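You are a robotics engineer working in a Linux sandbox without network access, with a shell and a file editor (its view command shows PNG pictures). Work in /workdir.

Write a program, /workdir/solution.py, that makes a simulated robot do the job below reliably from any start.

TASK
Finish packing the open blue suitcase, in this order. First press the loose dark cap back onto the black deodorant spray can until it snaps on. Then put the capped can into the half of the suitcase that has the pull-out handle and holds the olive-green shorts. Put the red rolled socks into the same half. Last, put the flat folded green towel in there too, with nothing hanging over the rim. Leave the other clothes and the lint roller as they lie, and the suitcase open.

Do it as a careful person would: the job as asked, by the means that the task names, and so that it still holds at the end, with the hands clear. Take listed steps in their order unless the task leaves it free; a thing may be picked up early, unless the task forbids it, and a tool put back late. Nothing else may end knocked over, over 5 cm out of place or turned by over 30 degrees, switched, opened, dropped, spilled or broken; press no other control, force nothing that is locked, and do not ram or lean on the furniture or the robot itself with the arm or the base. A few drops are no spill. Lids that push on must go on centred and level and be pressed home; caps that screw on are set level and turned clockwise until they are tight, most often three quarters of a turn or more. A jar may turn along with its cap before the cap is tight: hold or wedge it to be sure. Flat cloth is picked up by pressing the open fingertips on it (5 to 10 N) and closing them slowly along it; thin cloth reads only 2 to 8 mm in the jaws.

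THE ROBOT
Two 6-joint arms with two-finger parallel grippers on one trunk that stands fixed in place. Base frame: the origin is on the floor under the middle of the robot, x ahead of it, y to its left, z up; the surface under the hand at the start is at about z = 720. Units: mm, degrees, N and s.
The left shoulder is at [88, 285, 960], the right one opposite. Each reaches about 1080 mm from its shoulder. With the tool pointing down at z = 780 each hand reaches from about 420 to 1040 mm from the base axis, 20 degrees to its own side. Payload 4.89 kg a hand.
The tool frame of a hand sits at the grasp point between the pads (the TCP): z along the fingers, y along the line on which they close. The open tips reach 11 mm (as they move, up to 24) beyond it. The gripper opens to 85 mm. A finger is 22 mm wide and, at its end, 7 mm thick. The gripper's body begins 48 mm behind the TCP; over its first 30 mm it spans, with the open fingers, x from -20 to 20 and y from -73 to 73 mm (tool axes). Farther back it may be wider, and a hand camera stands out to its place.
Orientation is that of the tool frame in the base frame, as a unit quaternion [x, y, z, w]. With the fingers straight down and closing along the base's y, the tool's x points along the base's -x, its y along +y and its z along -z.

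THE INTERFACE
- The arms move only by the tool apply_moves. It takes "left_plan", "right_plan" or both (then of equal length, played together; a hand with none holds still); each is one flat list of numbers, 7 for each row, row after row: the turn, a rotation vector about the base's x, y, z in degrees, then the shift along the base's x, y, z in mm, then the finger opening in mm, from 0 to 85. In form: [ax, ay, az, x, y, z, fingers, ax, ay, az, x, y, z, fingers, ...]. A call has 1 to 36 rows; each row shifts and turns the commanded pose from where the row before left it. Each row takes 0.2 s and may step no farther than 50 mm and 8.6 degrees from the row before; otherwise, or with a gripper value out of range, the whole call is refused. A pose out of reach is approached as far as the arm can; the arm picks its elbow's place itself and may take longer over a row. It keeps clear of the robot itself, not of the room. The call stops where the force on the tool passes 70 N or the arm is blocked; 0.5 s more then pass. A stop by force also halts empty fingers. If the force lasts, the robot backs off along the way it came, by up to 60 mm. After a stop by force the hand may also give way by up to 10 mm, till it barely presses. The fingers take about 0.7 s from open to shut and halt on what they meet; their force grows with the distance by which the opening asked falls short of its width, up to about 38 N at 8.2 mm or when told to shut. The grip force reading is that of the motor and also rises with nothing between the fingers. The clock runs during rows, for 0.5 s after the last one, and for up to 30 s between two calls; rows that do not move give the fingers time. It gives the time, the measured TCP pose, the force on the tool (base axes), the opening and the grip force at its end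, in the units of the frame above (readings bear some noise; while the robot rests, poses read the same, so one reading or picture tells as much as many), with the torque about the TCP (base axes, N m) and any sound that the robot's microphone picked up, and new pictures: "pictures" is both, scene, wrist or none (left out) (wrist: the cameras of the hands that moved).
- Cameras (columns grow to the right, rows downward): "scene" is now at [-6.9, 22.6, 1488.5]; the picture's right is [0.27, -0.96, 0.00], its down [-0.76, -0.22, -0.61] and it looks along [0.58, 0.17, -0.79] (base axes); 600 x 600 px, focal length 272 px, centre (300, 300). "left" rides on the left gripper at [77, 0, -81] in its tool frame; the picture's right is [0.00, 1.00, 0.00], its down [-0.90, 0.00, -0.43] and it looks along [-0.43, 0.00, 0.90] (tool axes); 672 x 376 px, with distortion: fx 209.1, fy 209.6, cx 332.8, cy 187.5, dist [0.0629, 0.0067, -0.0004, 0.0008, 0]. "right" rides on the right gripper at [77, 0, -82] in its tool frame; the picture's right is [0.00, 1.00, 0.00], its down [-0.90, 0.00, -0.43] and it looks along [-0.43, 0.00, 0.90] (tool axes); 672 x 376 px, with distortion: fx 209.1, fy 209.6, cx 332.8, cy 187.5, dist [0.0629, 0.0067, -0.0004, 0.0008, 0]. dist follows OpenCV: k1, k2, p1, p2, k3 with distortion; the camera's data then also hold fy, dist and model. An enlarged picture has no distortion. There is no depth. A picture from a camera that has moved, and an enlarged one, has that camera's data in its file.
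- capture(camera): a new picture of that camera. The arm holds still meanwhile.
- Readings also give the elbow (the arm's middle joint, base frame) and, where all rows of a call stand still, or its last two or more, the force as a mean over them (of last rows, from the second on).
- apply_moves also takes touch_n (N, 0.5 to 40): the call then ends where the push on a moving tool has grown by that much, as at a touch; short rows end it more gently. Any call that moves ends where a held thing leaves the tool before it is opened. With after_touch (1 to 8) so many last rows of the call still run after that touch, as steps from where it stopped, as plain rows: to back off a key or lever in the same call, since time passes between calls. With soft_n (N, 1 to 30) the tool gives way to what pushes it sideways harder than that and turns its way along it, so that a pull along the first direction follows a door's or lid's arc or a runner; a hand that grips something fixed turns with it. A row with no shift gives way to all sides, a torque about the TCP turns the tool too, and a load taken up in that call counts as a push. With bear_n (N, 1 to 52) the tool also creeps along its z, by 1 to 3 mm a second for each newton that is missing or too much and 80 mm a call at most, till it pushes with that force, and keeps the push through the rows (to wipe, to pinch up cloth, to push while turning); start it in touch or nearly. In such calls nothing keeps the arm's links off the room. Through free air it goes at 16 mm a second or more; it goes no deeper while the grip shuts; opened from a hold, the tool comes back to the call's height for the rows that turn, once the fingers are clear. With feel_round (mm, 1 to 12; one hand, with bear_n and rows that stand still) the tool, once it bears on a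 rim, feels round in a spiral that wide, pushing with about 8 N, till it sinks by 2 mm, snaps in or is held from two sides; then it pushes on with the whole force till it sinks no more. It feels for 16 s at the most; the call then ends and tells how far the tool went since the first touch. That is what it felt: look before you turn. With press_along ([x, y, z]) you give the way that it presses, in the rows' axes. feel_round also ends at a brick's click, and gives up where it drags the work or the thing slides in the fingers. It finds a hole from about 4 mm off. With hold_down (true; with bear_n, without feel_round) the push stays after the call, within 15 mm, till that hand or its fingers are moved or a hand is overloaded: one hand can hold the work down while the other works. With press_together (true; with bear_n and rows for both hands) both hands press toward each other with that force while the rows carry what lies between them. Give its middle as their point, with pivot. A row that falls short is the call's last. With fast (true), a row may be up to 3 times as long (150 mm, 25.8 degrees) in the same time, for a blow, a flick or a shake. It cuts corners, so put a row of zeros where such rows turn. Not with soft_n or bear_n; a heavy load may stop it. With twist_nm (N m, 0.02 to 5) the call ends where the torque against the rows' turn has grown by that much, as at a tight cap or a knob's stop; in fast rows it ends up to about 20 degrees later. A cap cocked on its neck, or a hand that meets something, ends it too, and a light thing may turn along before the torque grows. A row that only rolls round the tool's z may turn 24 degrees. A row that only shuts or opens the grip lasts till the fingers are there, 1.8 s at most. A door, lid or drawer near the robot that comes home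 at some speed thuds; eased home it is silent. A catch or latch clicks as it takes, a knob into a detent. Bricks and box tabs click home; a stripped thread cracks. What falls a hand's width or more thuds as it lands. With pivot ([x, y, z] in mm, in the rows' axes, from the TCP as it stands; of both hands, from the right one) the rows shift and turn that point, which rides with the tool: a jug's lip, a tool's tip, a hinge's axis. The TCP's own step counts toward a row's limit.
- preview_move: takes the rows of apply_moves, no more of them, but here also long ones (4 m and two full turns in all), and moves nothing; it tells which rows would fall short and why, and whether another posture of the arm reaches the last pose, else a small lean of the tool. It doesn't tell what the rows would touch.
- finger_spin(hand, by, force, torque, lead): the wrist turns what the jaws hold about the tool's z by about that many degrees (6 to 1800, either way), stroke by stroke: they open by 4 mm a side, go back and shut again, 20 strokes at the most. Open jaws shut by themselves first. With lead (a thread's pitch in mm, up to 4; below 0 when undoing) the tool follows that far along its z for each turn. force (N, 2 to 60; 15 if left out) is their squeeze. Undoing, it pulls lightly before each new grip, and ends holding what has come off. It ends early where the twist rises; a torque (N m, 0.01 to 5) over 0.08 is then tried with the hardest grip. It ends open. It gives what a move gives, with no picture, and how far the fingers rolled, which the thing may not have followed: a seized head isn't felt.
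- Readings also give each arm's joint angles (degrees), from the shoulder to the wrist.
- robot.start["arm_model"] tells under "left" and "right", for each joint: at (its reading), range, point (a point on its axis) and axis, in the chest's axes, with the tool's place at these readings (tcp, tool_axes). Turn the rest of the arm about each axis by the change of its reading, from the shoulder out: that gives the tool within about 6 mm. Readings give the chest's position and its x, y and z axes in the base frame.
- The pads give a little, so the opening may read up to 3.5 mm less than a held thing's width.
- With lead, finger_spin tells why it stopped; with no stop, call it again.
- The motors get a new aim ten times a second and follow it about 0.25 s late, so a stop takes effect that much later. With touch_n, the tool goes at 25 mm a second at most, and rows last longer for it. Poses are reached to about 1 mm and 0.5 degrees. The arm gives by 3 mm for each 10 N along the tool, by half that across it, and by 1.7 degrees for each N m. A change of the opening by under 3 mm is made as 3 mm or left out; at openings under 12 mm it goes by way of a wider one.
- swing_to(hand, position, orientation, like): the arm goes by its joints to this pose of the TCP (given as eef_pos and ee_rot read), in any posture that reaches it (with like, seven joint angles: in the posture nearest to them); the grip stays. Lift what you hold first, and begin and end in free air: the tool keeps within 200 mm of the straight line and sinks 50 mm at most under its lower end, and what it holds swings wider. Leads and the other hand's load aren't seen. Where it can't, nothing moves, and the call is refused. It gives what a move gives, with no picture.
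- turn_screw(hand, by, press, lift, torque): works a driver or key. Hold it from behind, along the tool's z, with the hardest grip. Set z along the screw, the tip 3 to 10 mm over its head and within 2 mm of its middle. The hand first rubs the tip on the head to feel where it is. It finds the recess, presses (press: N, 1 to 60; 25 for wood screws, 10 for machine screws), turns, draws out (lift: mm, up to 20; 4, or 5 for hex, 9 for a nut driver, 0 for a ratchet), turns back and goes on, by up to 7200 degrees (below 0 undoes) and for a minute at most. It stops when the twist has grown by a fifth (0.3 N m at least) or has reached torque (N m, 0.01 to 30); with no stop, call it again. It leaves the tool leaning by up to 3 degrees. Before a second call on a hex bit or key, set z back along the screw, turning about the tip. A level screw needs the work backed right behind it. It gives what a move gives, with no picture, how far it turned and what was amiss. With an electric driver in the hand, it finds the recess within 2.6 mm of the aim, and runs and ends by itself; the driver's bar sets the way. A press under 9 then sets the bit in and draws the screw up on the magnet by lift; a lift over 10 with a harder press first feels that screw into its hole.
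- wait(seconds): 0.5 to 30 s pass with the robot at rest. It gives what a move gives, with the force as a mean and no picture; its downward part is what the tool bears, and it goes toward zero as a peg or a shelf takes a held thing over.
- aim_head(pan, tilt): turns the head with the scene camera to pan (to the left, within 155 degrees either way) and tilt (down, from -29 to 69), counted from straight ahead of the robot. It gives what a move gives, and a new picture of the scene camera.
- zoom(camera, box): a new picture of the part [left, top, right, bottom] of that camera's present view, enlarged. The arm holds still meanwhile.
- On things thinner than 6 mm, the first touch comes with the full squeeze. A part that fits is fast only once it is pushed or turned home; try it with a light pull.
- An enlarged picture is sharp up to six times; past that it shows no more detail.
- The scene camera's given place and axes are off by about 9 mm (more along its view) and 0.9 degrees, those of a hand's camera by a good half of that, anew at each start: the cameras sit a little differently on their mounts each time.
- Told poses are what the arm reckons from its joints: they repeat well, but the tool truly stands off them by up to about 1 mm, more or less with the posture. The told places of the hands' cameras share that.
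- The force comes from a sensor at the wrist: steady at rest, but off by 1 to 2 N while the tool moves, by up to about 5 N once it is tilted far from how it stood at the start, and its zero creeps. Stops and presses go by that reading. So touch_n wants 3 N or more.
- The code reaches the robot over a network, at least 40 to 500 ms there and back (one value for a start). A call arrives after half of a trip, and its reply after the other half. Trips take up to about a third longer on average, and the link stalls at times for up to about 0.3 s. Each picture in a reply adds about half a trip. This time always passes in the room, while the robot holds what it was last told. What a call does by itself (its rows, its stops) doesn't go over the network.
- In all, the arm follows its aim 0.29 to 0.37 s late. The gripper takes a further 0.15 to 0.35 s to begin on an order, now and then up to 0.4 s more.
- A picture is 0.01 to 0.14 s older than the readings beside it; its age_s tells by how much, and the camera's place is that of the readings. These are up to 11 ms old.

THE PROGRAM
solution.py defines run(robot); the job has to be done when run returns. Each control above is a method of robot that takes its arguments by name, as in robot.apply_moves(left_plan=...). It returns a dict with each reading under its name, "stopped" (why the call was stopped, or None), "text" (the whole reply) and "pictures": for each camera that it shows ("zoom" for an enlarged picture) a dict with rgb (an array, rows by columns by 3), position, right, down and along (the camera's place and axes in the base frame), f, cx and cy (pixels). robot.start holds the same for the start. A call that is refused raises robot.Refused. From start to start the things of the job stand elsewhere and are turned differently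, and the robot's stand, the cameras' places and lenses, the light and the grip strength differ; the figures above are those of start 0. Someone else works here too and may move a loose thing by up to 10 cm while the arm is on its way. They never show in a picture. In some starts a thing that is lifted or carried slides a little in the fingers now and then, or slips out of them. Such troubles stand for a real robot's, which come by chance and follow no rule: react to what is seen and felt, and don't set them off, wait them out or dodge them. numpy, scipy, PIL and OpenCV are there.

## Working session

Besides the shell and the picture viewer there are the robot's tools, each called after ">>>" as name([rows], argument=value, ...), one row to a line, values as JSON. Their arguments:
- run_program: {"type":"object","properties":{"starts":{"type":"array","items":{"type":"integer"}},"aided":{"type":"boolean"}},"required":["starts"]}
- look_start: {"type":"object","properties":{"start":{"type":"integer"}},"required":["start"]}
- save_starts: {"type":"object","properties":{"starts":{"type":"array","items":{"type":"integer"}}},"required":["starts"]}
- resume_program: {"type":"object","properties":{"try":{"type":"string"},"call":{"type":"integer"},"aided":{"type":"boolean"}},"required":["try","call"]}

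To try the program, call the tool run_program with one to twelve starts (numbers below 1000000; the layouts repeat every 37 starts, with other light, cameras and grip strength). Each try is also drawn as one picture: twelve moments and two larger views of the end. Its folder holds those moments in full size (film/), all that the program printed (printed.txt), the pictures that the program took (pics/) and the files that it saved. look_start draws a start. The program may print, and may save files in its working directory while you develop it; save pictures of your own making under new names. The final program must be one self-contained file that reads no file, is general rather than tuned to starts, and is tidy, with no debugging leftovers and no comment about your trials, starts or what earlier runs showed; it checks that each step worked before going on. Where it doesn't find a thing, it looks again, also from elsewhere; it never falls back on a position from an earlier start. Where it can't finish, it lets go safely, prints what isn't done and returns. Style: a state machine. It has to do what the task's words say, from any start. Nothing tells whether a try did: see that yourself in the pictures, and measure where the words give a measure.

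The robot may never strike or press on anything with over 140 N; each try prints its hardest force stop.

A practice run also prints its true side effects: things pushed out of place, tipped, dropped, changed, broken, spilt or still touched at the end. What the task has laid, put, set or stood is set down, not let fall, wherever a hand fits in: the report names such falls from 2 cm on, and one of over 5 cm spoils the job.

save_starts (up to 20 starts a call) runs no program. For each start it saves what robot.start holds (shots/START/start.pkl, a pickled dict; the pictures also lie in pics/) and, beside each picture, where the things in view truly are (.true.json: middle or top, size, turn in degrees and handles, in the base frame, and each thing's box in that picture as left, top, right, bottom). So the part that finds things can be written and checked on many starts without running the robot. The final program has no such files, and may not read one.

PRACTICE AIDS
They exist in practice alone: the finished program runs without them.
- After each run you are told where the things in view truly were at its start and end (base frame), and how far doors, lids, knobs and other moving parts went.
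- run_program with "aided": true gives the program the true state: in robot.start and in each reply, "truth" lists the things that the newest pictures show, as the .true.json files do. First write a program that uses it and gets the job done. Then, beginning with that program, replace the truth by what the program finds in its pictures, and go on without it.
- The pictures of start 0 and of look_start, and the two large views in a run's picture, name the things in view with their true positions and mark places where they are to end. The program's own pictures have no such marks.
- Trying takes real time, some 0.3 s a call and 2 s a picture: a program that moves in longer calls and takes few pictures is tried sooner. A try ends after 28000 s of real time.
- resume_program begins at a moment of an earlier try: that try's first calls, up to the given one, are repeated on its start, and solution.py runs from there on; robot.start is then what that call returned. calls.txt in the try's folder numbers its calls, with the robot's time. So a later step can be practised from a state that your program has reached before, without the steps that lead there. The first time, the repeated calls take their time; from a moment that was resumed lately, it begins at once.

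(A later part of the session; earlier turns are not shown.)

```bash
cd /workdir && cat src/f_plan.py
```

```text
# ---------------------------------------------------------------- planning a grasp

@dataclass(frozen=True)
class Grip:
    """How the fingers hold a round thing."""
    opening: float              # before and after
    slant: float = 0.0          # the tool's tilt when the thing stands on its foot
    rise: float = 0.0           # of the TCP along the thing's axis, from its middle
    short: float = 0.0          # how far the TCP stays short of that axis

    def poses(self, thing):
        """The tool's poses that hold a thing so, each with its roll round the thing's axis."""
        if thing.upright:
            options = [(side, 0.0) for side in range(0, 360, 10 if self.slant else 5)]
        else:
            options = [(azimuth(thing.axis) + flip, roll) for flip in (0.0, 180.0) for roll in (0, 15, -15, 30, -30)]
        for side, roll in options:
            lean = math.degrees(math.atan2(thing.axis @ heading(side), thing.axis[2]))
            tilt = (self.slant - lean + 180.0) % 360.0 - 180.0
            if abs(tilt) <= 70.0:
                axes = turned(thing.axis, roll) @ tool_axes(side, tilt)
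                yield thing.centre + self.rise * thing.axis - self.short * axes[:, 2], axes, roll


@dataclass
class Move:
    """A plan to take a thing from where it is to a goal."""
    arm: Arm
    grip: Grip
    grasp: tuple                # the tool's poses
    release: tuple = None
    goal: Thing = None
    room: float = 0.0           # round the hand at the grasp, in mm


def approach(place, axes, distance=60.0):
    """The place from which the hand closes in on a pose: behind and above it, between the planes of the pads."""
    return place - distance * axes[:, 2] + 0.6 * distance * (UP - axes[2, 1] * axes[:, 1])


class Planner:
    """Chooses the arm, the grip and the poses that leave the hand most room."""

    AMPLE = 10.0

    def __init__(self, arms, half, posts):
        self.arms, self.half, self.posts = arms, half, posts

    def pose(self, arm, grip, thing, roll_before):
        """The best pose for a grip on a thing, as (merit, room, pose); the less the last joint turns, the better."""
        options = [(-1e3, -1e3, None)]
        for place, axes, roll in grip.poses(thing):
            near = approach(place, axes)
            ease = min(arm.ease(spot, axes) for spot in (place, near, at_height(near, max(TRAVEL_Z, near[2]))))
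            if ease > 0.0:
                room = self.half.clearance(arm.shape(place, axes, grip.opening), self.posts)
                margin = min(room, ease / 2.0)
                merit = min(margin, self.AMPLE) + 0.01 * min(margin - 40.0, 0.0) - 0.1 * abs(roll)
                merit -= 0.002 * abs(arm.roll(place, axes) - roll_before) + 8.0 * arm.misses(place, axes)
                options.append((merit, room, (place, axes)))
        return max(options, key=lambda option: option[0])

    def move(self, thing, grips, goals):
        """The best way to take a thing to one of the goals; it favours the left arm and earlier grips and goals."""
        top, chosen = -200.0, None
        for arm in self.arms:
            for rank, grip in enumerate(grips):
                merit, room, grasp = self.pose(arm, grip, thing, arm.roll(arm.place, arm.axes))
                merit -= 0.8 * rank + 5.0 * (1.0 - arm.side)
                for goal in goals:
                    bound = merit - 0.04 * apart(goal.centre, goals[0].centre)
                    if bound + self.AMPLE > top:
                        goal_merit, _, release = self.pose(arm, grip, goal, arm.roll(*grasp))
                        if bound + goal_merit > top:
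                            top, chosen = bound + goal_merit, Move(arm, grip, grasp, release, goal, room)
        if chosen is None:
            raise Failed("no hand can reach it")
        return chosen

    def room_round(self, thing):
        """The level gap between a thing and the walls or posts."""
        places = thing.spine()
        return float(self.half.level_gap(places, self.posts).min()) - thing.shape.radius

    def clear_way(self, arm, thing, place):
        """Whether a hand and the thing that it holds can go straight to a place."""
        return all(self.half.clearance(arm.shape(spot, arm.axes, arm.opening), self.posts) > 5.0
                   and self.room_round(thing.shifted(spot - arm.place)) > 5.0
                   for spot in np.linspace(arm.place, place, 7)[1:])

    def beds(self, shape, along, across, slack=0.0):
        """Free places for a thing to lie across the half with slack at its foot, nearest to the wished one first."""
        half, wish, beds = self.half, self.half.point(along, across, LINING_Z + shape.radius), []
        for place in sorted(grid(wish, 300.0, 15.0).reshape(-1, 3), key=lambda place: apart(place, wish)):
            for way in (90.0, -90.0):
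                bed = Thing(place, heading(half.yaw + way), shape)
                if (len(beds) < 180 and half.holds(place) and np.all(half.floor(bed.spine()) == LINING_Z)
                        and min(self.room_round(bed), self.room_round(bed.shifted(-slack * bed.axis))) > 9.0):
                    beds.append(bed)
        return beds
```

```bash
cd /workdir && cat src/g_job.py
```

```text
# ---------------------------------------------------------------- the job

class State(Enum):
    SURVEY = auto()
    SIZE_UP = auto()
    STAND_CAN = auto()
    PROBE_CAP = auto()
    TURN_CAP = auto()
    TAKE_CAP = auto()
    SEAT_CAP = auto()
    PRESS_CAP = auto()
    PACK_CAN = auto()
    PACK_SOCKS = auto()
    TAKE_TOWEL = auto()
    LAY_TOWEL = auto()
    INSPECT = auto()
    DONE = auto()


# The steps of the job and their states; after a setback a step starts over from its first state.
STEPS = (
    ("look over the table", (State.SURVEY,)),
    ("cap the can and pack it", (State.SIZE_UP, State.STAND_CAN, State.PROBE_CAP, State.TURN_CAP, State.TAKE_CAP,
                                 State.SEAT_CAP, State.PRESS_CAP, State.PACK_CAN)),
    ("pack the socks", (State.PACK_SOCKS,)),
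    ("pack the towel", (State.TAKE_TOWEL, State.LAY_TOWEL, State.INSPECT)),
)
MOST_VISITS = 30                # to one state
MOST_REPEATS = 5                # of one setback, slips aside

CAN_BED, SOCKS_BED, TOWEL_BED = (175.0, -10.0), (180.0, 130.0), 30.0    # along and across the half
CAP_OPENING = 62.0
LEAST_ROOM = 3.0                # round the hand at a grasp


class Job:
    def __init__(self, robot):
        self.link = Link(robot)
        self.eyes = Eyes(self.link)
        self.troubles = Failed, robot.Refused
        self.visits, self.setbacks, self.bumps = Counter(), Counter(), Counter()
        self.move = None
        self.cap_in_doubt = False       # whether it may stand on its head

    def run(self):
        state = State.SURVEY
        while state is not State.DONE:
            step = next(index for index, (_, states) in enumerate(STEPS) if state in states)
            self.visits[state] += 1
            if self.visits[state] > MOST_VISITS or MOST_REPEATS in self.setbacks.values():
                print("Not done:", "; ".join(name for name, _ in STEPS[step:]))
                break
            try:
                state = getattr(self, state.name.lower())()
            except self.troubles as trouble:
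                print(f"{state.name}: {trouble}")
                if isinstance(trouble, Slipped):
                    self.eyes.lose(trouble.name, trouble.place)
                else:
                    self.setbacks[state, str(trouble)] += 1
                    if self.move:
                        self.move.arm.missed.append(self.move.grasp)
                self.cap_in_doubt = state is not State.SURVEY
                self.safely(self.free_hand)
                state = STEPS[step][1][0]
        self.safely(self.link.park)

    def safely(self, action):
        try:
            action()
        except self.troubles as trouble:
            print(trouble)

    def free_hand(self):
        """Sets down what the working hand still holds, opens it and lifts it clear."""
        arm = self.link.arm
        if arm.holding:
            self.safely(lambda: self.put(*self.move.grasp))
        if arm.width < OPEN - 20.0:
            arm.let_go(arm.width + 15.0)
        arm.go(at_height(arm.place, max(arm.place[2], TRAVEL_Z)), step=25.0)

    # Touching things, taking them and putting them down.

    def planner(self, name):
        """A planner that keeps the hand off all but the named thing."""
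        others = [thing for other, thing in self.eyes.seen.items() if other not in (name, "towel")]
        return Planner(self.link.arms, self.eyes.half, sum((thing.posts() for thing in others), self.eyes.clutter))

    def touch(self, name, way=np.zeros(3)):
        """Lowers the shut fingertips on a thing's top, set to draw it this way; tells whether the top is felt."""
        thing = self.eyes.seen[name]
        spot = Thing(thing.top - 7.0 * way, UP if thing.upright else way)
        slants = (0.0,) if spot.upright else (90.0, -90.0, 70.0, -70.0)
        self.move = self.planner(name).move(spot, [Grip(0.0, slant, 0.0, tip_reach(0.0)) for slant in slants], [spot])
        arm, (place, axes) = self.link.use(self.move.arm), self.move.grasp
        arm.fingers(0.0)
        arm.travel(place + 20.0 * UP, axes)
        return arm.feel_to(place - 14.0 * UP, 3.5, 4.0)

    def make_room(self, name):
        """Draws a thing away from what hems it in, with the fingertips on its top; never toward the table's edge."""
        thing, half, planner = self.eyes.seen[name], self.eyes.half, self.planner(name)
        turns = (90, 270) if name == "cap" and not thing.upright else range(0, 360, 30)
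        ways = [way for way in (heading(azimuth(thing.axis) + turn) for turn in turns)
                if way @ heading(half.yaw) > -0.1 or not half.near_edge(thing.centre)]
        way = max(ways, key=lambda way: planner.room_round(thing.shifted(20.0 * way)))
        if not self.touch(name, way):
            raise Failed(f"the top of the {name} was not felt")
        arm = self.link.arm
        arm.drag(42.0 * way, 5.0)
        arm.go(arm.place + 40.0 * UP, step=20.0)
        self.eyes.find(name)

    def close_in(self, name, grips, goals):
        """Brings the open fingers round a thing, looking again on the way; after a bump it wants more room."""
        for attempt in range(7):
            thing = self.eyes.seen[name]
            self.move = self.planner(name).move(thing, grips, goals or [thing])
            wanted = LEAST_ROOM + 5.0 * self.bumps[name] if attempt < 2 else -1.0
            if self.move.room < wanted and not (name == "can" and thing.upright):
                self.make_room(name)
                continue
            place, axes = self.move.grasp
            arm, near = self.link.use(self.move.arm), approach(place, axes)
            arm.opening = self.move.grip.opening
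            arm.travel(at_height(near, max(near[2] + 80.0, TRAVEL_Z - 25.0)), axes)
            if self.eyes.check(name, 110.0) > 6.0:
                continue
            if not arm.feel_to(near, 4.0):
                if self.eyes.check(name) > 6.0:
                    continue
                place = place + at_height(self.eyes.seen[name].centre - thing.centre, 0.0)
                for force in (4.0, 8.0):
                    if not arm.feel_to(place, force) or np.linalg.norm(arm.place - place) < 10.0:
                        return
            self.bumps[name] += 1
            raise Failed(f"the hand met something beside the {name}")
        raise Failed(f"the hand could not get round the {name}")

    def pick(self, name, grips, goals=None):
        """Grips a thing so that it can be put down at one of the goals, and lifts it, away from the table's edge."""
        self.close_in(name, grips, goals)
        arm, half, thing = self.link.arm, self.eyes.half, self.eyes.seen[name]
        width, squeeze = 2.0 * thing.shape.radius, 6.0 if thing.shape is CAP else 15.0
        arm.fingers(width - squeeze)
        if not width - 5.0 < arm.width < width + 6.0:
            raise Failed(f"the fingers did not close round the {name}")
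        arm.holding = (name, width - 0.78 * squeeze)
        self.move.grasp = (arm.place, self.move.grasp[1])
        if arm.feel_to(arm.place + 35.0 * UP, 8.0):
            arm.go(self.move.grasp[0])
            arm.let_go(self.move.grip.opening)
            raise Failed(f"the {name} does not come free")
        above = at_height(arm.place, max(TRAVEL_Z, RIM_Z + 95.0 + thing.top[2] - thing.centre[2]))
        inland = above + 110.0 * heading(half.yaw)
        slanting = half.near_edge(thing.centre) and self.planner(name).clear_way(arm, thing, inland)
        arm.go(inland if slanting else above, step=30.0)

    def put(self, place, axes):
        """Carries the held thing to a pose, turning it over the suitcase if it can; sets it down and backs off."""
        arm, half = self.link.arm, self.eyes.half
        turn_at = next((spot for spot in np.linspace(arm.place, at_height(place, arm.place[2]), 30)
                        if half.holds(spot, 90.0) and min(arm.ease(spot, arm.axes), arm.ease(spot, axes)) > 10.0),
                       arm.place)
        arm.follow([(turn_at, None), (at_height(turn_at, max(turn_at[2] - 50.0, TRAVEL_Z)), axes)], 35.0)
        arm.travel(place + 100.0 * UP, axes, step=30.0)
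        if not arm.feel_to(place - 30.0 * UP, 4.5):
            raise Failed("nothing was felt to set it down on")
        if arm.place[2] > place[2] + 12.0:
            arm.feel_to(place, 10.0)
        arm.let_go(min(self.move.grip.opening, arm.width + 20.0))
        near = approach(arm.place, axes)
        arm.follow([(near, None), (at_height(near, max(near[2], TRAVEL_Z)), None)], 25.0)

    def transfer(self, name, grips, goals):
        """Takes a thing to one of the goals and gives it as it is seen there."""
        if not goals:
            raise Failed(f"there is no free place for the {name}")
        self.pick(name, grips, goals)
        self.put(*self.move.release)
        self.eyes.seen[name] = self.move.goal
        return self.eyes.find(name)

    def stays_put(self, name, state):
        """Whether a thing that this state has failed to lay in its bed, time and again, lies in the half anyway."""
        failures = sum(count for (where, _), count in self.setbacks.items() if where is state)
        return failures >= MOST_REPEATS - 2 and self.eyes.half.holds(self.eyes.seen[name].spine())

    # The states; each gives the next one.

    def survey(self):
        self.eyes.survey()
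        return State.SIZE_UP

    def size_up(self):
        can = self.eyes.find("can")
        if can.shape is CAPPED_CAN:
            self.eyes.seen.pop("cap", None)
            if self.link.snapped:
                return State.PACK_CAN
        if not can.upright:
            return State.STAND_CAN
        if can.shape is CAPPED_CAN:
            return State.PRESS_CAP
        cap = self.eyes.find("cap")
        self.link.heard.clear()
        if not cap.upright:
            return State.TURN_CAP
        return State.PROBE_CAP if self.cap_in_doubt else State.TAKE_CAP

    def stand_can(self):
        can = self.eyes.seen["can"]
        places = self.eyes.free_places(can.centre)
        goals = [Thing(place + can.shape.length / 2.0 * UP, UP, can.shape) for place in places]
        grips = [Grip(opening, slant, -10.0, short) for opening, short in ((75.0, 3.0), (62.0, 10.0))
                 for slant in (65.0, 50.0)]
        if not self.transfer("can", grips, goals).upright:
            raise Failed("the can did not stay standing")
        return State.SIZE_UP

    def probe_cap(self):
        cap = self.eyes.seen["cap"]
        closed = self.touch("cap")
        self.link.arm.go(self.link.arm.place + 60.0 * UP, step=20.0)
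        cap.axis, self.cap_in_doubt = UP if closed else -UP, False
        return State.TAKE_CAP if closed else State.TURN_CAP

    def turn_cap(self):
        """Stands a lying cap up, or lays down one that stands on its head."""
        cap = self.eyes.seen["cap"]
        places = self.eyes.free_places(cap.centre)
        if cap.upright:
            goals = [Thing(place + RADIUS * UP, heading(way), CAP) for place in places for way in range(0, 360, 45)]
        else:
            goals = [Thing(place + CAP_HEIGHT / 2.0 * UP, UP, CAP) for place in places]
        grips = [Grip(CAP_OPENING, slant + 90.0 * cap.upright, 0.0, 7.0) for slant in (60.0, 50.0, 68.0)]
        if goals and not cap.upright and self.planner("cap").move(cap, grips, goals).room < 0.0:
            cap.axis = -cap.axis
        self.cap_in_doubt = True
        self.transfer("cap", grips, goals)
        return State.SIZE_UP

    def take_cap(self):
        grips = [Grip(CAP_OPENING, slant, 8.5) for slant in (0.0, -14.0, -26.0)]
        self.pick("cap", grips)
        return State.SEAT_CAP

    def seat_cap(self):
        arm, (grasp, axes) = self.move.arm, self.move.grasp
        can = self.eyes.find("can")
        if not (can.upright and can.shape is BARE_CAN):
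            raise Failed("the can no longer stands ready")
        grip_height = grasp[2] - self.eyes.half.floor(self.eyes.seen["cap"].centre)
        seat = can.centre + (BODY_HEIGHT - BARE_HEIGHT / 2.0 + grip_height) * UP
        self.link.use(arm).travel(seat + 70.0 * UP, axes)
        arm.settle(seat + 65.0 * UP, axes)
        touched = arm.feel_to(seat - 10.0 * UP, 3.5, 4.0)
        if not self.link.snapped and not (touched and arm.place[2] - seat[2] < 11.0):
            arm.go(seat + 80.0 * UP, step=15.0)
            raise Failed("the cap did not come down on its seat")
        arm.let_go(CAP_OPENING + 8.0)
        arm.go(seat + 75.0 * UP, step=25.0)
        return State.PRESS_CAP

    def press_cap(self):
        can = self.eyes.find("can")
        if not (can.upright and can.shape is CAPPED_CAN):
            raise Failed("the cap does not sit on the can")
        if not self.touch("can"):
            raise Failed("the cap's top was not felt")
        arm = self.link.arm
        for force in (10.0, 20.0, 30.0, 41.0, 52.0):
            if not self.link.snapped:
                arm.bear(force, 7)
        arm.go(arm.place + 45.0 * UP, step=15.0)
        if not self.link.snapped:
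            raise Failed("the cap did not snap on")
        return State.SIZE_UP

    def pack_can(self):
        if self.stays_put("can", State.PACK_CAN):
            return State.PACK_SOCKS
        if self.eyes.seen["can"].upright:
            grips = [Grip(OPEN, slant) for slant in (65.0, 55.0, 45.0)]
        else:
            grips = [Grip(opening, slant, 0.0, short) for opening, short in ((75.0, 2.0), (62.0, 10.0))
                     for slant in (90.0, -90.0)]
        can = self.transfer("can", grips, self.planner("can").beds(CAPPED_CAN, *CAN_BED, CAPPED_HEIGHT / 2.0))
        if not (self.link.snapped and can.shape is CAPPED_CAN and self.eyes.half.holds(can.spine())):
            raise Failed("the can does not lie capped in the suitcase")
        return State.PACK_SOCKS

    def pack_socks(self):
        self.eyes.find("socks")
        if self.stays_put("socks", State.PACK_SOCKS):
            return State.TAKE_TOWEL
        grips = [Grip(80.0, slant) for slant in (90.0, 75.0, 105.0)]
        socks = self.transfer("socks", grips, self.planner("socks").beds(SOCKS, *SOCKS_BED))
        if not self.eyes.half.holds(socks.spine()):
            raise Failed("the socks do not lie in the suitcase")
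        return State.TAKE_TOWEL

    def take_towel(self):
        towel = self.eyes.find("towel")
        by_edge = towel.flat and self.visits[State.TAKE_TOWEL] <= 3
        place, axes = self.over_towel_edge() if by_edge else self.over_towel_middle()
        arm = self.link.arm
        arm.feel_to(place, 4.0, 3.0)
        arm.bear(9.0 if by_edge else 6.0, 4, list(range(52, -1, -4)) + [0] * 4)
        self.link.call("wait", seconds=0.8)
        if arm.width < (6.3 if by_edge else 2.0):
            raise Failed("the fingers did not pinch enough of the towel")
        arm.holding = ("towel", 1.2)
        self.move = Move(arm, Grip(45.0), (arm.place, axes))
        middle = self.eyes.seen["towel"].centre if by_edge else place
        arm.follow([(at_height(place + 0.2 * (middle - place), arm.place[2] + 100.0), None),
                    (at_height(middle, 1150.0), tool_axes(180.0))], 25.0)
        return State.LAY_TOWEL

    def over_towel_edge(self):
        """Brings the fingers astride the flat towel's outer short edge, to catch both layers; gives their pose."""
        arm = self.link.arm
        for _ in range(4):
            towel = self.eyes.seen["towel"]
            outward = towel.axis * math.copysign(1.0, towel.axis[1] * arm.side)
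            place = towel.centre + (TOWEL_SIZE[0] / 2.0 - 18.0) * outward
            axes = turned(np.cross(outward, UP), -9.0) @ tool_axes(azimuth(outward) + 90.0 * arm.side)
            arm.opening = 56.0
            arm.travel(place + 110.0 * UP, axes)
            if self.eyes.check("towel") < 8.0:
                arm.feel_to(place + 45.0 * UP, 4.0)
                return place, axes
        raise Failed("the towel does not stay in one place")

    def over_towel_middle(self):
        """Brings the fingers over the rumpled towel, clear of the walls and the packed things; gives their pose."""
        towel, half, planner = self.eyes.seen["towel"], self.eyes.half, self.planner("towel")
        places = towel.places[::11]
        cover = (np.linalg.norm(places[:, None] - places, axis=-1) < 40.0).mean(axis=1)
        gaps = half.level_gap(places, planner.posts) - 30.0 * (half.floor(places) == SHORTS_Z)
        off_middle = np.linalg.norm(places - towel.centre, axis=1)
        place = places[(cover / cover.max() + np.minimum(gaps / 50.0, 1.0) - off_middle / 600.0).argmax()]
        spot = Thing(at_height(place, half.floor(place) + 20.0), UP)
        move = planner.move(spot, [Grip(56.0)], [spot])
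        arm = self.link.use(move.arm)
        arm.opening = move.grip.opening
        arm.travel(at_height(place, RIM_Z + 50.0), move.grasp[1])
        return spot.centre - 15.0 * UP, move.grasp[1]

    def lay_towel(self):
        """Lets the hanging towel's end down on the half's far side and lays it out toward the arm's own side."""
        arm, half = self.link.arm, self.eyes.half

        def point(across, z):
            return half.point(TOWEL_BED, arm.side * across, z)

        upright = tool_axes(180.0)
        reaching = turned(heading(180.0 + 20.0 * arm.side), 25.0 * arm.side) @ upright
        lined_up = point(np.clip(arm.side * half.local(arm.place)[1], 0.0, 400.0), 1180.0)
        arm.follow([(lined_up, None), (point(-115.0, 1160.0), reaching)], 35.0)
        arm.follow([(point(-125.0, 1062.0), None), (point(-80.0, 1000.0), None), (point(20.0, 888.0), upright),
                    (point(70.0, 837.0), None)], 15.0)
        arm.feel_to(point(122.0, 785.0), 6.0)
        arm.let_go(45.0)
        arm.go(at_height(arm.place, TRAVEL_Z))
        self.eyes.lose("towel", point(0.0, 0.0))
        return State.INSPECT

    def inspect(self):
        picture = self.eyes.overview()
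        half = self.eyes.half
        towel = patch(picture, "green", half.point(0.0, 0.0), 400.0)
        if area(towel) < 8000.0 or not half.holds(towel, -3.0):
            raise Failed("the towel does not lie wholly within the rim")
        return State.DONE


def run(robot):
    Job(robot).run()
```

```bash
cd /workdir && sed -n 1,30p src/e_eyes.py && cat dev/env.py dev/mkinject.py dev/edit.py && cat tmp/inject.py && ls -d tries/* 2>/dev/null | tail -30; ls
```

```text
# ---------------------------------------------------------------- the cameras

class Camera:
    """A camera that takes enlarged pictures of places, corrected for how it truly sits and for its colour cast."""

    def __init__(self, link, name):
        self.link, self.name = link, name
        self.plain = Picture(link.readings["pictures"][name])
        self.error, self.cast = np.zeros(6), np.zeros(2)

    def _zoom(self, place, reach):
        size = np.array(self.plain.rgb.shape[1::-1])
        half = max(self.plain.scale(place) * reach, size[1] / 12.0)
        middle = np.clip(self.plain.pixels(place), 10.0, size - 10.0)
        box = np.concatenate([np.maximum(middle - half, 0), np.minimum(middle + half, size)])
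        reply = self.link.call("zoom", camera=self.name, box=[int(round(v)) for v in box])
        return Picture(reply["pictures"]["zoom"], self.error, self.cast)

    def balance(self, picture, half):
        """Learns the colour cast from the suitcase's grey lining in a picture."""
        places = np.concatenate([grid(part.point(0.0, 0.0, LINING_Z), 120.0, 6.0) for part in (half, half.other())])
        places = places[picture.shows(places)]
        if len(places):
            self.cast = picture.cast = picture.cast + np.median(picture.tints(places), axis=1) - LINING_TINTS


class HeadCamera(Camera):
    def picture(self, place, reach):
import sys; sys.path.insert(0,'/workdir/dev')
from data import shots,runs,loadpic
from mont import mont
import os,glob,json,time
for _n in sorted(glob.glob('/workdir/src/[a-f]_*.py')): exec(compile(open(_n).read(),_n,'exec'))
def P(s): return Picture(loadpic(s['file']))
def draw(pic,outline,col=(0,255,0),im=None,gamma=0.7):
    im=(255*(pic.rgb[:,:,::-1]/255)**gamma).astype(np.uint8).copy() if im is None else im
    for p,w in zip(pic.pixels(outline[0]).reshape(-1,2),outline[2].ravel()):
        if w>0 and abs(p).max()<5000: cv2.circle(im,(int(round(p[0]*4)),int(round(p[1]*4))),4,col,-1,cv2.LINE_AA,2)
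    return im
import log as _log
def calib(run):
    for d in _log.load(run):
        for n in d.get('notes',[]):
            if n.startswith('calib'): return np.array(json.loads(n[6:n.index(']')+1]))
    return np.zeros(6)
def half_of(s): return Half(at_height(np.array(s['truth']['suitcase']['centre'])+[1.5,-11.5,0],0),0.,-1,(np.array([-255,-86.]),np.array([-100,170.])))
def PC(s):
    pic=P(s)
    if s['cam']=='left': pic.correct(calib(s['run']))
    return pic
def aim(pic,z=750):
    h,w=pic.rgb.shape[:2]; d=np.append((np.array([w/2,h/2])-pic.middle)/pic.focal,1)@pic.frame
    return pic.position+d*(z-pic.position[2])/d[2]
def crop(pic,t,half=110,size=220,outline=True):
    im=draw(pic,t.shape.outline(t.centre,t.axis,pic.position,16)) if outline else draw(pic,(np.zeros((1,3)),0,np.zeros(1)))
    u,v=pic.pixels(t.centre).astype(int); r=int(half*pic.scale(t.centre)); im=np.pad(im,((r,r),(r,r),(0,0)))
    return cv2.resize(im[v:v+2*r,u:u+2*r],(size,size),interpolation=cv2.INTER_AREA if 2*r>size else cv2.INTER_CUBIC)
def true_can(s):
    """(thing, capped) from the truth"""
    c=np.array(s['truth']['can']['centre']); k=np.array(s['truth']['cap']['centre']); d=np.linalg.norm(k-c)
    if 60<d<76 and abs(s['truth']['can']['tilt']-s['truth']['cap']['tilt'])<8:
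        a=unit(k-c); return Thing(c+6.5*a,a,CAPPED_CAN)
    return Thing(c,UP if s['truth']['can']['tilt']<20 else heading(s['truth']['can']['yaw']+90),BARE_CAN)
def skin(pic,t,hs,angs):
    to=pic.position-t.centre; to=unit(to-(to@t.axis)*t.axis); side=np.cross(t.axis,to); a=np.radians(angs)
    return t.centre+(np.asarray(hs)[:,None,None]-t.shape.length/2)*t.axis+RADIUS*(np.cos(a)[None,:,None]*to+np.sin(a)[None,:,None]*side)
"""python3 dev/mkinject.py "{start: [(state, nth holding move, share), ...]}" -> tmp/inject.py"""
import sys,pickle
plans=eval(sys.argv[1]); keyed={}
for st,plan in plans.items():
    s=pickle.load(open(f'/workdir/shots/{st}/start.pkl','rb')); keyed[tuple(round(v) for v in list(s['left_eef_pos'])+list(s['right_eef_pos']))]=plan
open('/workdir/tmp/inject.py','w').write(f'''

_PLANS = {keyed!r}
_play = Arm._play; _todo = None; _count = Counter()
def _inject(self, rows, **options):
    global _todo
    if _todo is None:
        s = self.link.robot.start; here = np.array(list(s['left_eef_pos']) + list(s['right_eef_pos']))
        key = min(_PLANS, key=lambda k: np.abs(here - k).sum()); _todo = list(_PLANS[key]) if np.abs(here - key).sum() < 6 else []
    if not self.holding: _count.clear()
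    elif _todo and STATE[0] == _todo[0][0]:
        _count[STATE[0]] += 1
        if _count[STATE[0]] > _todo[0][1]:
            k = max(1, round(_todo.pop(0)[2] * len(rows))); _play(self, rows[:k], **options); print('DROP at', self.place.round().tolist(), end=' ')
            return _play(self, [[0.0] * 6 + [min(85.0, self.opening + 35.0)]] * 7 + [[0.0] * 6 + [self.opening]] * 5)
    return _play(self, rows, **options)
Arm._play = _inject
''')
def sub(p,*pairs):
    s=open('/workdir/src/'+p).read()
    for a,b in pairs:
        assert s.count(a)==1,(p,a,s.count(a)); s=s.replace(a,b)
    open('/workdir/src/'+p,'w').write(s)
def between(p,a,b,new):
    s=open('/workdir/src/'+p).read(); assert s.count(a)==1,(a,s.count(a)); i=s.index(a); j=s.index(b,i) if b else len(s)
    open('/workdir/src/'+p,'w').write(s[:i]+new+s[j:])


_PLANS = {(617, 345, 1083, 518, -213, 1159): [('pack_can', 1, 0.5)], (493, 357, 1113, 552, -96, 1050): [('pack_can', 1, 1.0)], (530, 355, 1152, 557, -52, 1080): [('pack_can', 1, 0.75)], (516, 221, 1159, 577, -213, 1077): [('pack_can', 2, 0.15)], (483, 286, 1154, 531, -178, 1102): [('pack_can', 2, 0.25)], (551, 295, 1136, 524, -199, 1134): [('pack_can', 1, 0.3)], (455, 327, 1136, 536, -163, 1096): [('pack_can', 1, 1.0)], (491, 271, 1123, 508, -237, 1153): [('pack_can', 2, 0.35)], (565, 366, 1128, 471, -55, 1119): [('pack_can', 2, 0.2)], (599, 296, 1103, 560, -273, 1145): [('pack_can', 1, 0.7)]}
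_play = Arm._play; _todo = None; _count = Counter()
def _inject(self, rows, **options):
    global _todo
    if _todo is None:
        s = self.link.robot.start; here = np.array(list(s['left_eef_pos']) + list(s['right_eef_pos']))
        key = min(_PLANS, key=lambda k: np.abs(here - k).sum()); _todo = list(_PLANS[key]) if np.abs(here - key).sum() < 6 else []
    if not self.holding: _count.clear()
    elif _todo and STATE[0] == _todo[0][0]:
        _count[STATE[0]] += 1
        if _count[STATE[0]] > _todo[0][1]:
            k = max(1, round(_todo.pop(0)[2] * len(rows))); _play(self, rows[:k], **options); print('DROP at', self.place.round().tolist(), end=' ')
            return _play(self, [[0.0] * 6 + [min(85.0, self.opening + 35.0)]] * 7 + [[0.0] * 6 + [self.opening]] * 5)
    return _play(self, rows, **options)
Arm._play = _inject
__pycache__
build.sh
dev
pics
runs
shots
solution.py
src
start0
tmp
tools_a.py
tools_b.py
```

```bash
cd /workdir && cat dev/logwrap.py
```

```text
import json as _json, traceback as _tb, time as _time
_SHORT = {'deodorant can': 'can', 'lid': 'cap', 'clean rolled socks': 'socks', 'folded towel': 'towel'}
class _Logged:
    def __init__(s, robot):
        s.r = robot; s.start = robot.start; s.Refused = robot.Refused; s.n = 0; s.f = open('log.jsonl', 'w'); s.known = {}; s.t = 0; s.put('start', {}, robot.start)
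    def put(s, name, kw, r):
        d = {k: v for k, v in r.items() if k not in ('pictures', 'text', 'arm_model')}
        d.update(n=s.n, call=name, kw={k: (v if not k.endswith('plan') else len(v) // 7) for k, v in kw.items()}, pics=list(r.get('pictures') or {}),
                 heard=[l for l in r['text'].splitlines() if l.startswith('heard')], state=STATE[0], notes=NOTES[:])
        del NOTES[:]; s.t = r.get('t', s.t)
        for t in r.get('truth') or []: s.known[_SHORT.get(t['name'], t['name'])] = t
        s.f.write(_json.dumps(d, default=lambda o: np.asarray(o).tolist()) + '\n'); s.f.flush()
    def __getattr__(s, name):
        def f(**kw):
            r = getattr(s.r, name)(**kw); s.n += 1; s.put(name, kw, r); return r
        return f
STATE = ['']; NOTES = []
_run = run
def run(robot):
    L = _Logged(robot)
    for name in dir(Job):
        fn = getattr(Job, name)
        if name.upper() in State.__members__:
            def wrap(fn=fn, name=name):
                def g(self):
                    STATE[0] = name
                    try: return fn(self)
                    except Exception as e:
                        NOTES.append(f'! {type(e).__name__} {e}'); print('call', L.n, 't', L.t, end=' '); raise
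                return g
            setattr(Job, name, wrap())
    def desc(name, t):
        if t is None: return 'None'
        k = L.known.get(name); sh = {id(BARE_CAN): 'bare', id(CAPPED_CAN): 'capped', id(CAP): 'cap', id(CAN_TOP): 'top'}.get(id(t.shape), '')
        return f"{sh} {t.centre.round(1).tolist()} {('up' if t.axis[2] > 0 else 'down') if t.upright else round(azimuth(t.axis))}{' flat' * int(getattr(t, 'flat', 0))}" + (f" err {(t.centre - k['centre']).round(1).tolist()}" if k else '')
    _best = best
    def best_(picture, things, least):
        sc = sorted((fit(picture, t) for t in things), reverse=True); NOTES.append('best ' + ' '.join(f'{v:.2f}' for v in sc[:2])); return _best(picture, things, least)
    globals()['best'] = best_
    _spot = Eyes.spot
    def spot(self, name, camera, place, reach):
        t = _spot(self, name, camera, place, reach); NOTES.append(f'spot {name} {camera.name} {desc(name, t)}'); return t
    Eyes.spot = spot
    _check = Eyes.check
    def check(self, name, *a):
        d = _check(self, name, *a); NOTES.append(f'check {name} {d:.1f} {desc(name, self.seen[name])}')
        if d > 20: print('moved', name, round(d), 'call', L.n)
        return d
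    Eyes.check = check
    _move = Planner.move
    def move(self, *a):
        m = _move(self, *a); NOTES.append(f'plan {m.arm.name} o{m.grip.opening} sl{m.grip.slant} room {m.room:.0f} z {m.grasp[1][:, 2].round(2).tolist()} goal {m.goal.centre.round().tolist()}'); return m
    Planner.move = move
    _cal = HandCamera.calibrate
    def cal(self, half, can):
        c = _cal(self, half, can); NOTES.append(f"calib {self.error.round(2).tolist()} {desc('can', Thing(c, UP))}"); return c
    HandCamera.calibrate = cal
    t0 = _time.process_time()
    try: _run(L)
    finally:
        L.n += 1; L.put('end', {}, {'text': ''}); print('end', STATE[0], 't', L.t, 'calls', L.n, 'cpu', round(_time.process_time() - t0))
```

```bash
cd /workdir && ls runs | tail -14 && python3 dev/log.py 043_start29 55 125 notes | cut -c1-260
```

```text
039_start1056
040_start1056
041_start1056
042_start1056
043_start11
043_start12
043_start14
043_start16
043_start22
043_start24
043_start29
043_start3
043_start7
043_start8
     > ! Slipped the can slipped out of the fingers
     > best 0.23 0.22 ; best 0.32 0.30 ; spot can left None
     > best 0.30 0.29 ; best 0.30 0.30 ; spot can scene None
     > best 0.52 0.51 ; best 0.52 0.51 ; spot can scene capped [346.3, 507.2, 803.5] up err [86.3, 526.2, 59.5]
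     > best 0.23 0.18 ; best 0.26 0.26 ; spot can left None
     > best 0.47 0.44 ; best 0.47 0.45 ; spot can scene None
     > best 0.23 0.22 ; best 0.38 0.34 ; spot can left None
     > best 0.22 0.17 ; best 0.37 0.37 ; spot can right None
     > best 0.36 0.33 ; best 0.55 0.36 ; spot can left capped [256.1, -21.6, 744.0] -145 err [-3.9, -2.6, 0.0]
     > best 0.43 0.41 ; best 0.54 0.53 ; spot can left capped [255.5, -21.9, 744.0] -145 err [-4.5, -2.9, 0.0]
     > best 0.44 0.41 ; best 0.54 0.52 ; spot can left capped [255.8, -21.6, 744.0] -145 err [-4.2, -2.6, 0.0]
     > best 0.43 0.34 ; best 0.54 0.53 ; spot can left capped [255.7, -21.9, 744.0] -145 err [-4.3, -2.9, 0.0]
     > best 0.39 0.27 ; best 0.49 0.47 ; spot can left None
     > best 0.31 0.28 ; best 0.50 0.45 ; spot can left capped [192.0, 133.4, 744.0] 90 err [-68.0, 152.4, 0.0]
     > best 0.31 0.26 ; best 0.31 0.29 ; spot can left None
     > best 0.31 0.28 ; best 0.35 0.34 ; spot can left None
     > best 0.27 0.25 ; best 0.27 0.25 ; spot can left None
     > best 0.23 0.19 ; best 0.23 0.22 ; spot can left None
     > best 0.35 0.31 ; best 0.39 0.35 ; spot can left None
     > best 0.56 0.43 ; best 0.56 0.43 ; spot can left capped [757.4, 81.7, 803.5] up err [497.4, 100.7, 59.5]
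     > best 0.62 0.22 ; spot can left capped [740.8, 85.3, 803.5] up err [480.8, 104.3, 59.5] ; plan left o85.0 sl65.0 room 40 z [-0.45, -0.78, -0.42] goal [737.0, -203.0, 770.0]
     > best 0.30 0.20 ; ! Failed the can is no longer where it was seen
     > best 0.66 0.28 ; spot can left capped [732.4, 76.1, 803.5] up err [472.4, 95.1, 59.5] ; plan left o85.0 sl65.0 room 39 z [-0.16, -0.89, -0.42] goal [737.0, -203.0, 770.0]
     > best 0.44 0.23 ; check can 35.8 capped [747.0, 108.9, 803.5] up err [487.0, 127.9, 59.5] ; plan left o85.0 sl65.0 room 70 z [-0.31, -0.85, -0.42] goal [737.0, -203.0, 770.0]
     > best 0.27 0.26 ; ! Failed the can is no longer where it was seen
     > best 0.64 0.25 ; spot can left capped [736.0, 82.6, 803.5] up err [476.0, 101.6, 59.5] ; plan left o85.0 sl65.0 room 46 z [-0.16, -0.89, -0.42] goal [737.0, -203.0, 770.0]
     > best 0.41 0.26 ; check can 30.9 capped [748.4, 110.9, 803.5] up err [488.4, 129.9, 59.5] ; plan left o85.0 sl65.0 room 32 z [0.58, -0.69, -0.42] goal [737.0, -203.0, 770.0]
     > best 0.50 0.33 ; check can 27.1 capped [723.1, 120.5, 803.5] up err [463.1, 139.5, 59.5] ; plan left o85.0 sl65.0 room 33 z [0.58, -0.69, -0.42] goal [737.0, -203.0, 770.0]
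     > best 0.49 0.32 ; check can 6.2 capped [717.1, 118.9, 803.5] up err [457.1, 137.9, 59.5] ; plan left o85.0 sl65.0 room 33 z [0.58, -0.69, -0.42] goal [737.0, -203.0, 770.0]
     > best 0.47 0.29 ; check can 2.0 capped [715.1, 118.5, 803.5] up err [455.1, 137.5, 59.5]
     > best 0.29 0.25 ; ! Failed the can is no longer where it was seen
     > best 0.63 0.23 ; spot can left capped [745.2, 83.4, 803.5] up err [485.2, 102.4, 59.5]
```

```bash
cd /workdir && cat dev/data.py dev/log.py dev/mont.py; ls tmp | head -80
```

```text
import json,glob,os,sys,cv2,numpy as np
sys.path.insert(0,'/workdir/dev')
from pic import load as loadpic
from log import load as loadlog, find
SHORT={'deodorant can':'can','lid':'cap','clean rolled socks':'socks','folded towel':'towel'}
def shots(run):
    run=find(run)
    files=[f for f in sorted(glob.glob(f'/workdir/runs/{run}/pics/*.png'),key=lambda f:int(os.path.basename(f).split('_')[0])) if not os.path.basename(f).startswith('000')]
    out=[];known={};i=0;read={}
    for d in loadlog(run):
        for t in d.get('truth') or []: known[SHORT.get(t['name'],t['name'])]=t
        if 't' in d: read=d
        if d["call"] in ("start","end"): continue
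        for p in d['pics']:
            if i>=len(files): break
            f=files[i];i+=1
            assert f.endswith(p+'.png'),(f,p,d['n'])
            out.append(dict(n=d['n'],state=d['state'],cam=d['kw'].get('camera',p),zoom=p=='zoom',file=f,truth=dict(known),read=read,run=run))
    return out
def runs(*pats): return [os.path.basename(r) for p in pats for r in sorted(glob.glob('/workdir/runs/'+p))]
if __name__=='__main__':
    for k,s in enumerate(shots(sys.argv[1])): print(k,s['n'],s['state'],s['cam'],'Z' if s['zoom'] else '',end=' | ')
import sys,json,glob
def find(run):
    return run if '_' in run else sorted(glob.glob(f'/workdir/runs/*_start{run}'))[-1].split('/')[-1]
def load(run): return [json.loads(l) for l in open(f'/workdir/runs/{find(run)}/log.jsonl')]
SHORT={'deodorant can':'can','lid':'cap','clean rolled socks':'socks','folded towel':'towel'}
def show(run,a=0,b=999,names=('can','cap'),moves=True):
    for d in load(run):
        if not a<=d['n']<=b: continue
        if d.get('notes'): print('     >',' ; '.join(d['notes']))
        if not moves or d['call']=='end': continue
        kw=d['kw']; h='right' if 'right_plan' in kw or kw.get('camera')=='right' else 'left'
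        T=' '.join(f"{SHORT[t['name']]}{[int(v) for v in t['centre']]}t{t.get('tilt','')}".replace(' ','') for t in d.get('truth') or [] if SHORT.get(t['name']) in names)
        if d['call'] in('zoom','capture'): print(d['n'],d['call'],kw['camera'],*d['heard'],T); continue
        print(d['n'],d['t'],d['state'],*(['R'] if h=='right' else []),*([] if d['call']=='apply_moves' else [d['call']]),' '.join(f'{k[:5]}={v}' for k,v in kw.items() if 'plan' not in k),str(d.get(h+'_eef_pos')).replace(' ',''),'Fz',d.get(h+'_contact_force')[2],'w',d.get(h+'_gripper_width'),(d.get('stopped') or '')[:25],*d['heard'],T)
if __name__=='__main__':
    a=sys.argv; show(a[1],int(a[2]),int(a[3]),a[4].split(',') if len(a)>4 else ('can','cap'),not(len(a)>4 and a[4]=='notes'))
import sys,cv2,numpy as np
def mont(files,out,cols=2,w=672,label=True):
    ims=[]
    for f in files:
        im=cv2.imread(f) if isinstance(f,str) else f
        im=cv2.resize(im,(w,int(im.shape[0]*w/im.shape[1])),interpolation=cv2.INTER_AREA if im.shape[1]>w else cv2.INTER_CUBIC)
        if label and isinstance(f,str): cv2.putText(im,f.split('/')[-1],(4,14),0,0.45,(0,255,255),1)
        ims.append(im)
    rows=[]
    for k in range(0,len(ims),cols):
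        r=ims[k:k+cols]; hh=max(i.shape[0] for i in r)
        r=[np.pad(i,((0,hh-i.shape[0]),(0,0),(0,0))) for i in r]
        r=np.hstack(r); rows.append(np.pad(r,((0,0),(0,cols*w-r.shape[1]),(0,0))))
    cv2.imwrite(out,np.vstack(rows))
if __name__=='__main__':
    mont(sys.argv[3:],'/workdir/tmp/m.png',int(sys.argv[1]),int(sys.argv[2]))
aided0.py
e1.py
e2.py
e3.py
e4.py
e5.py
e6.py
inject.py
loosen.py
lying.pkl
m.png
m1.png
m2.png
o1
o2
pinch.py
plancheck.py
sets.pkl
slips.py
solution_036.py
src_016
src_023
src_025
src_027
src_034
src_042
src_v0
sweep.py
t1.py
t10.py
t11.py
t12.py
t13.py
t14.py
t15.py
t16.py
t17.py
t18.py
t19.py
t2.py
t20.py
t21.py
t22.py
t23.py
t24.py
t25.py
t26.py
t27.py
t28.py
t29.py
t3.py
t30.py
t31.py
t32.py
t33.py
t34.py
t35.py
t36.py
t37.py
t4.py
t40.py
t41.py
t42.py
t43.pkl
t43.py
t44.py
t45.py
t46.py
t47.py
t48.py
t49.py
t5.py
t50.py
t51.py
t52.py
t53.py
t54.py
t55.pkl
t55.py
t56.py
```

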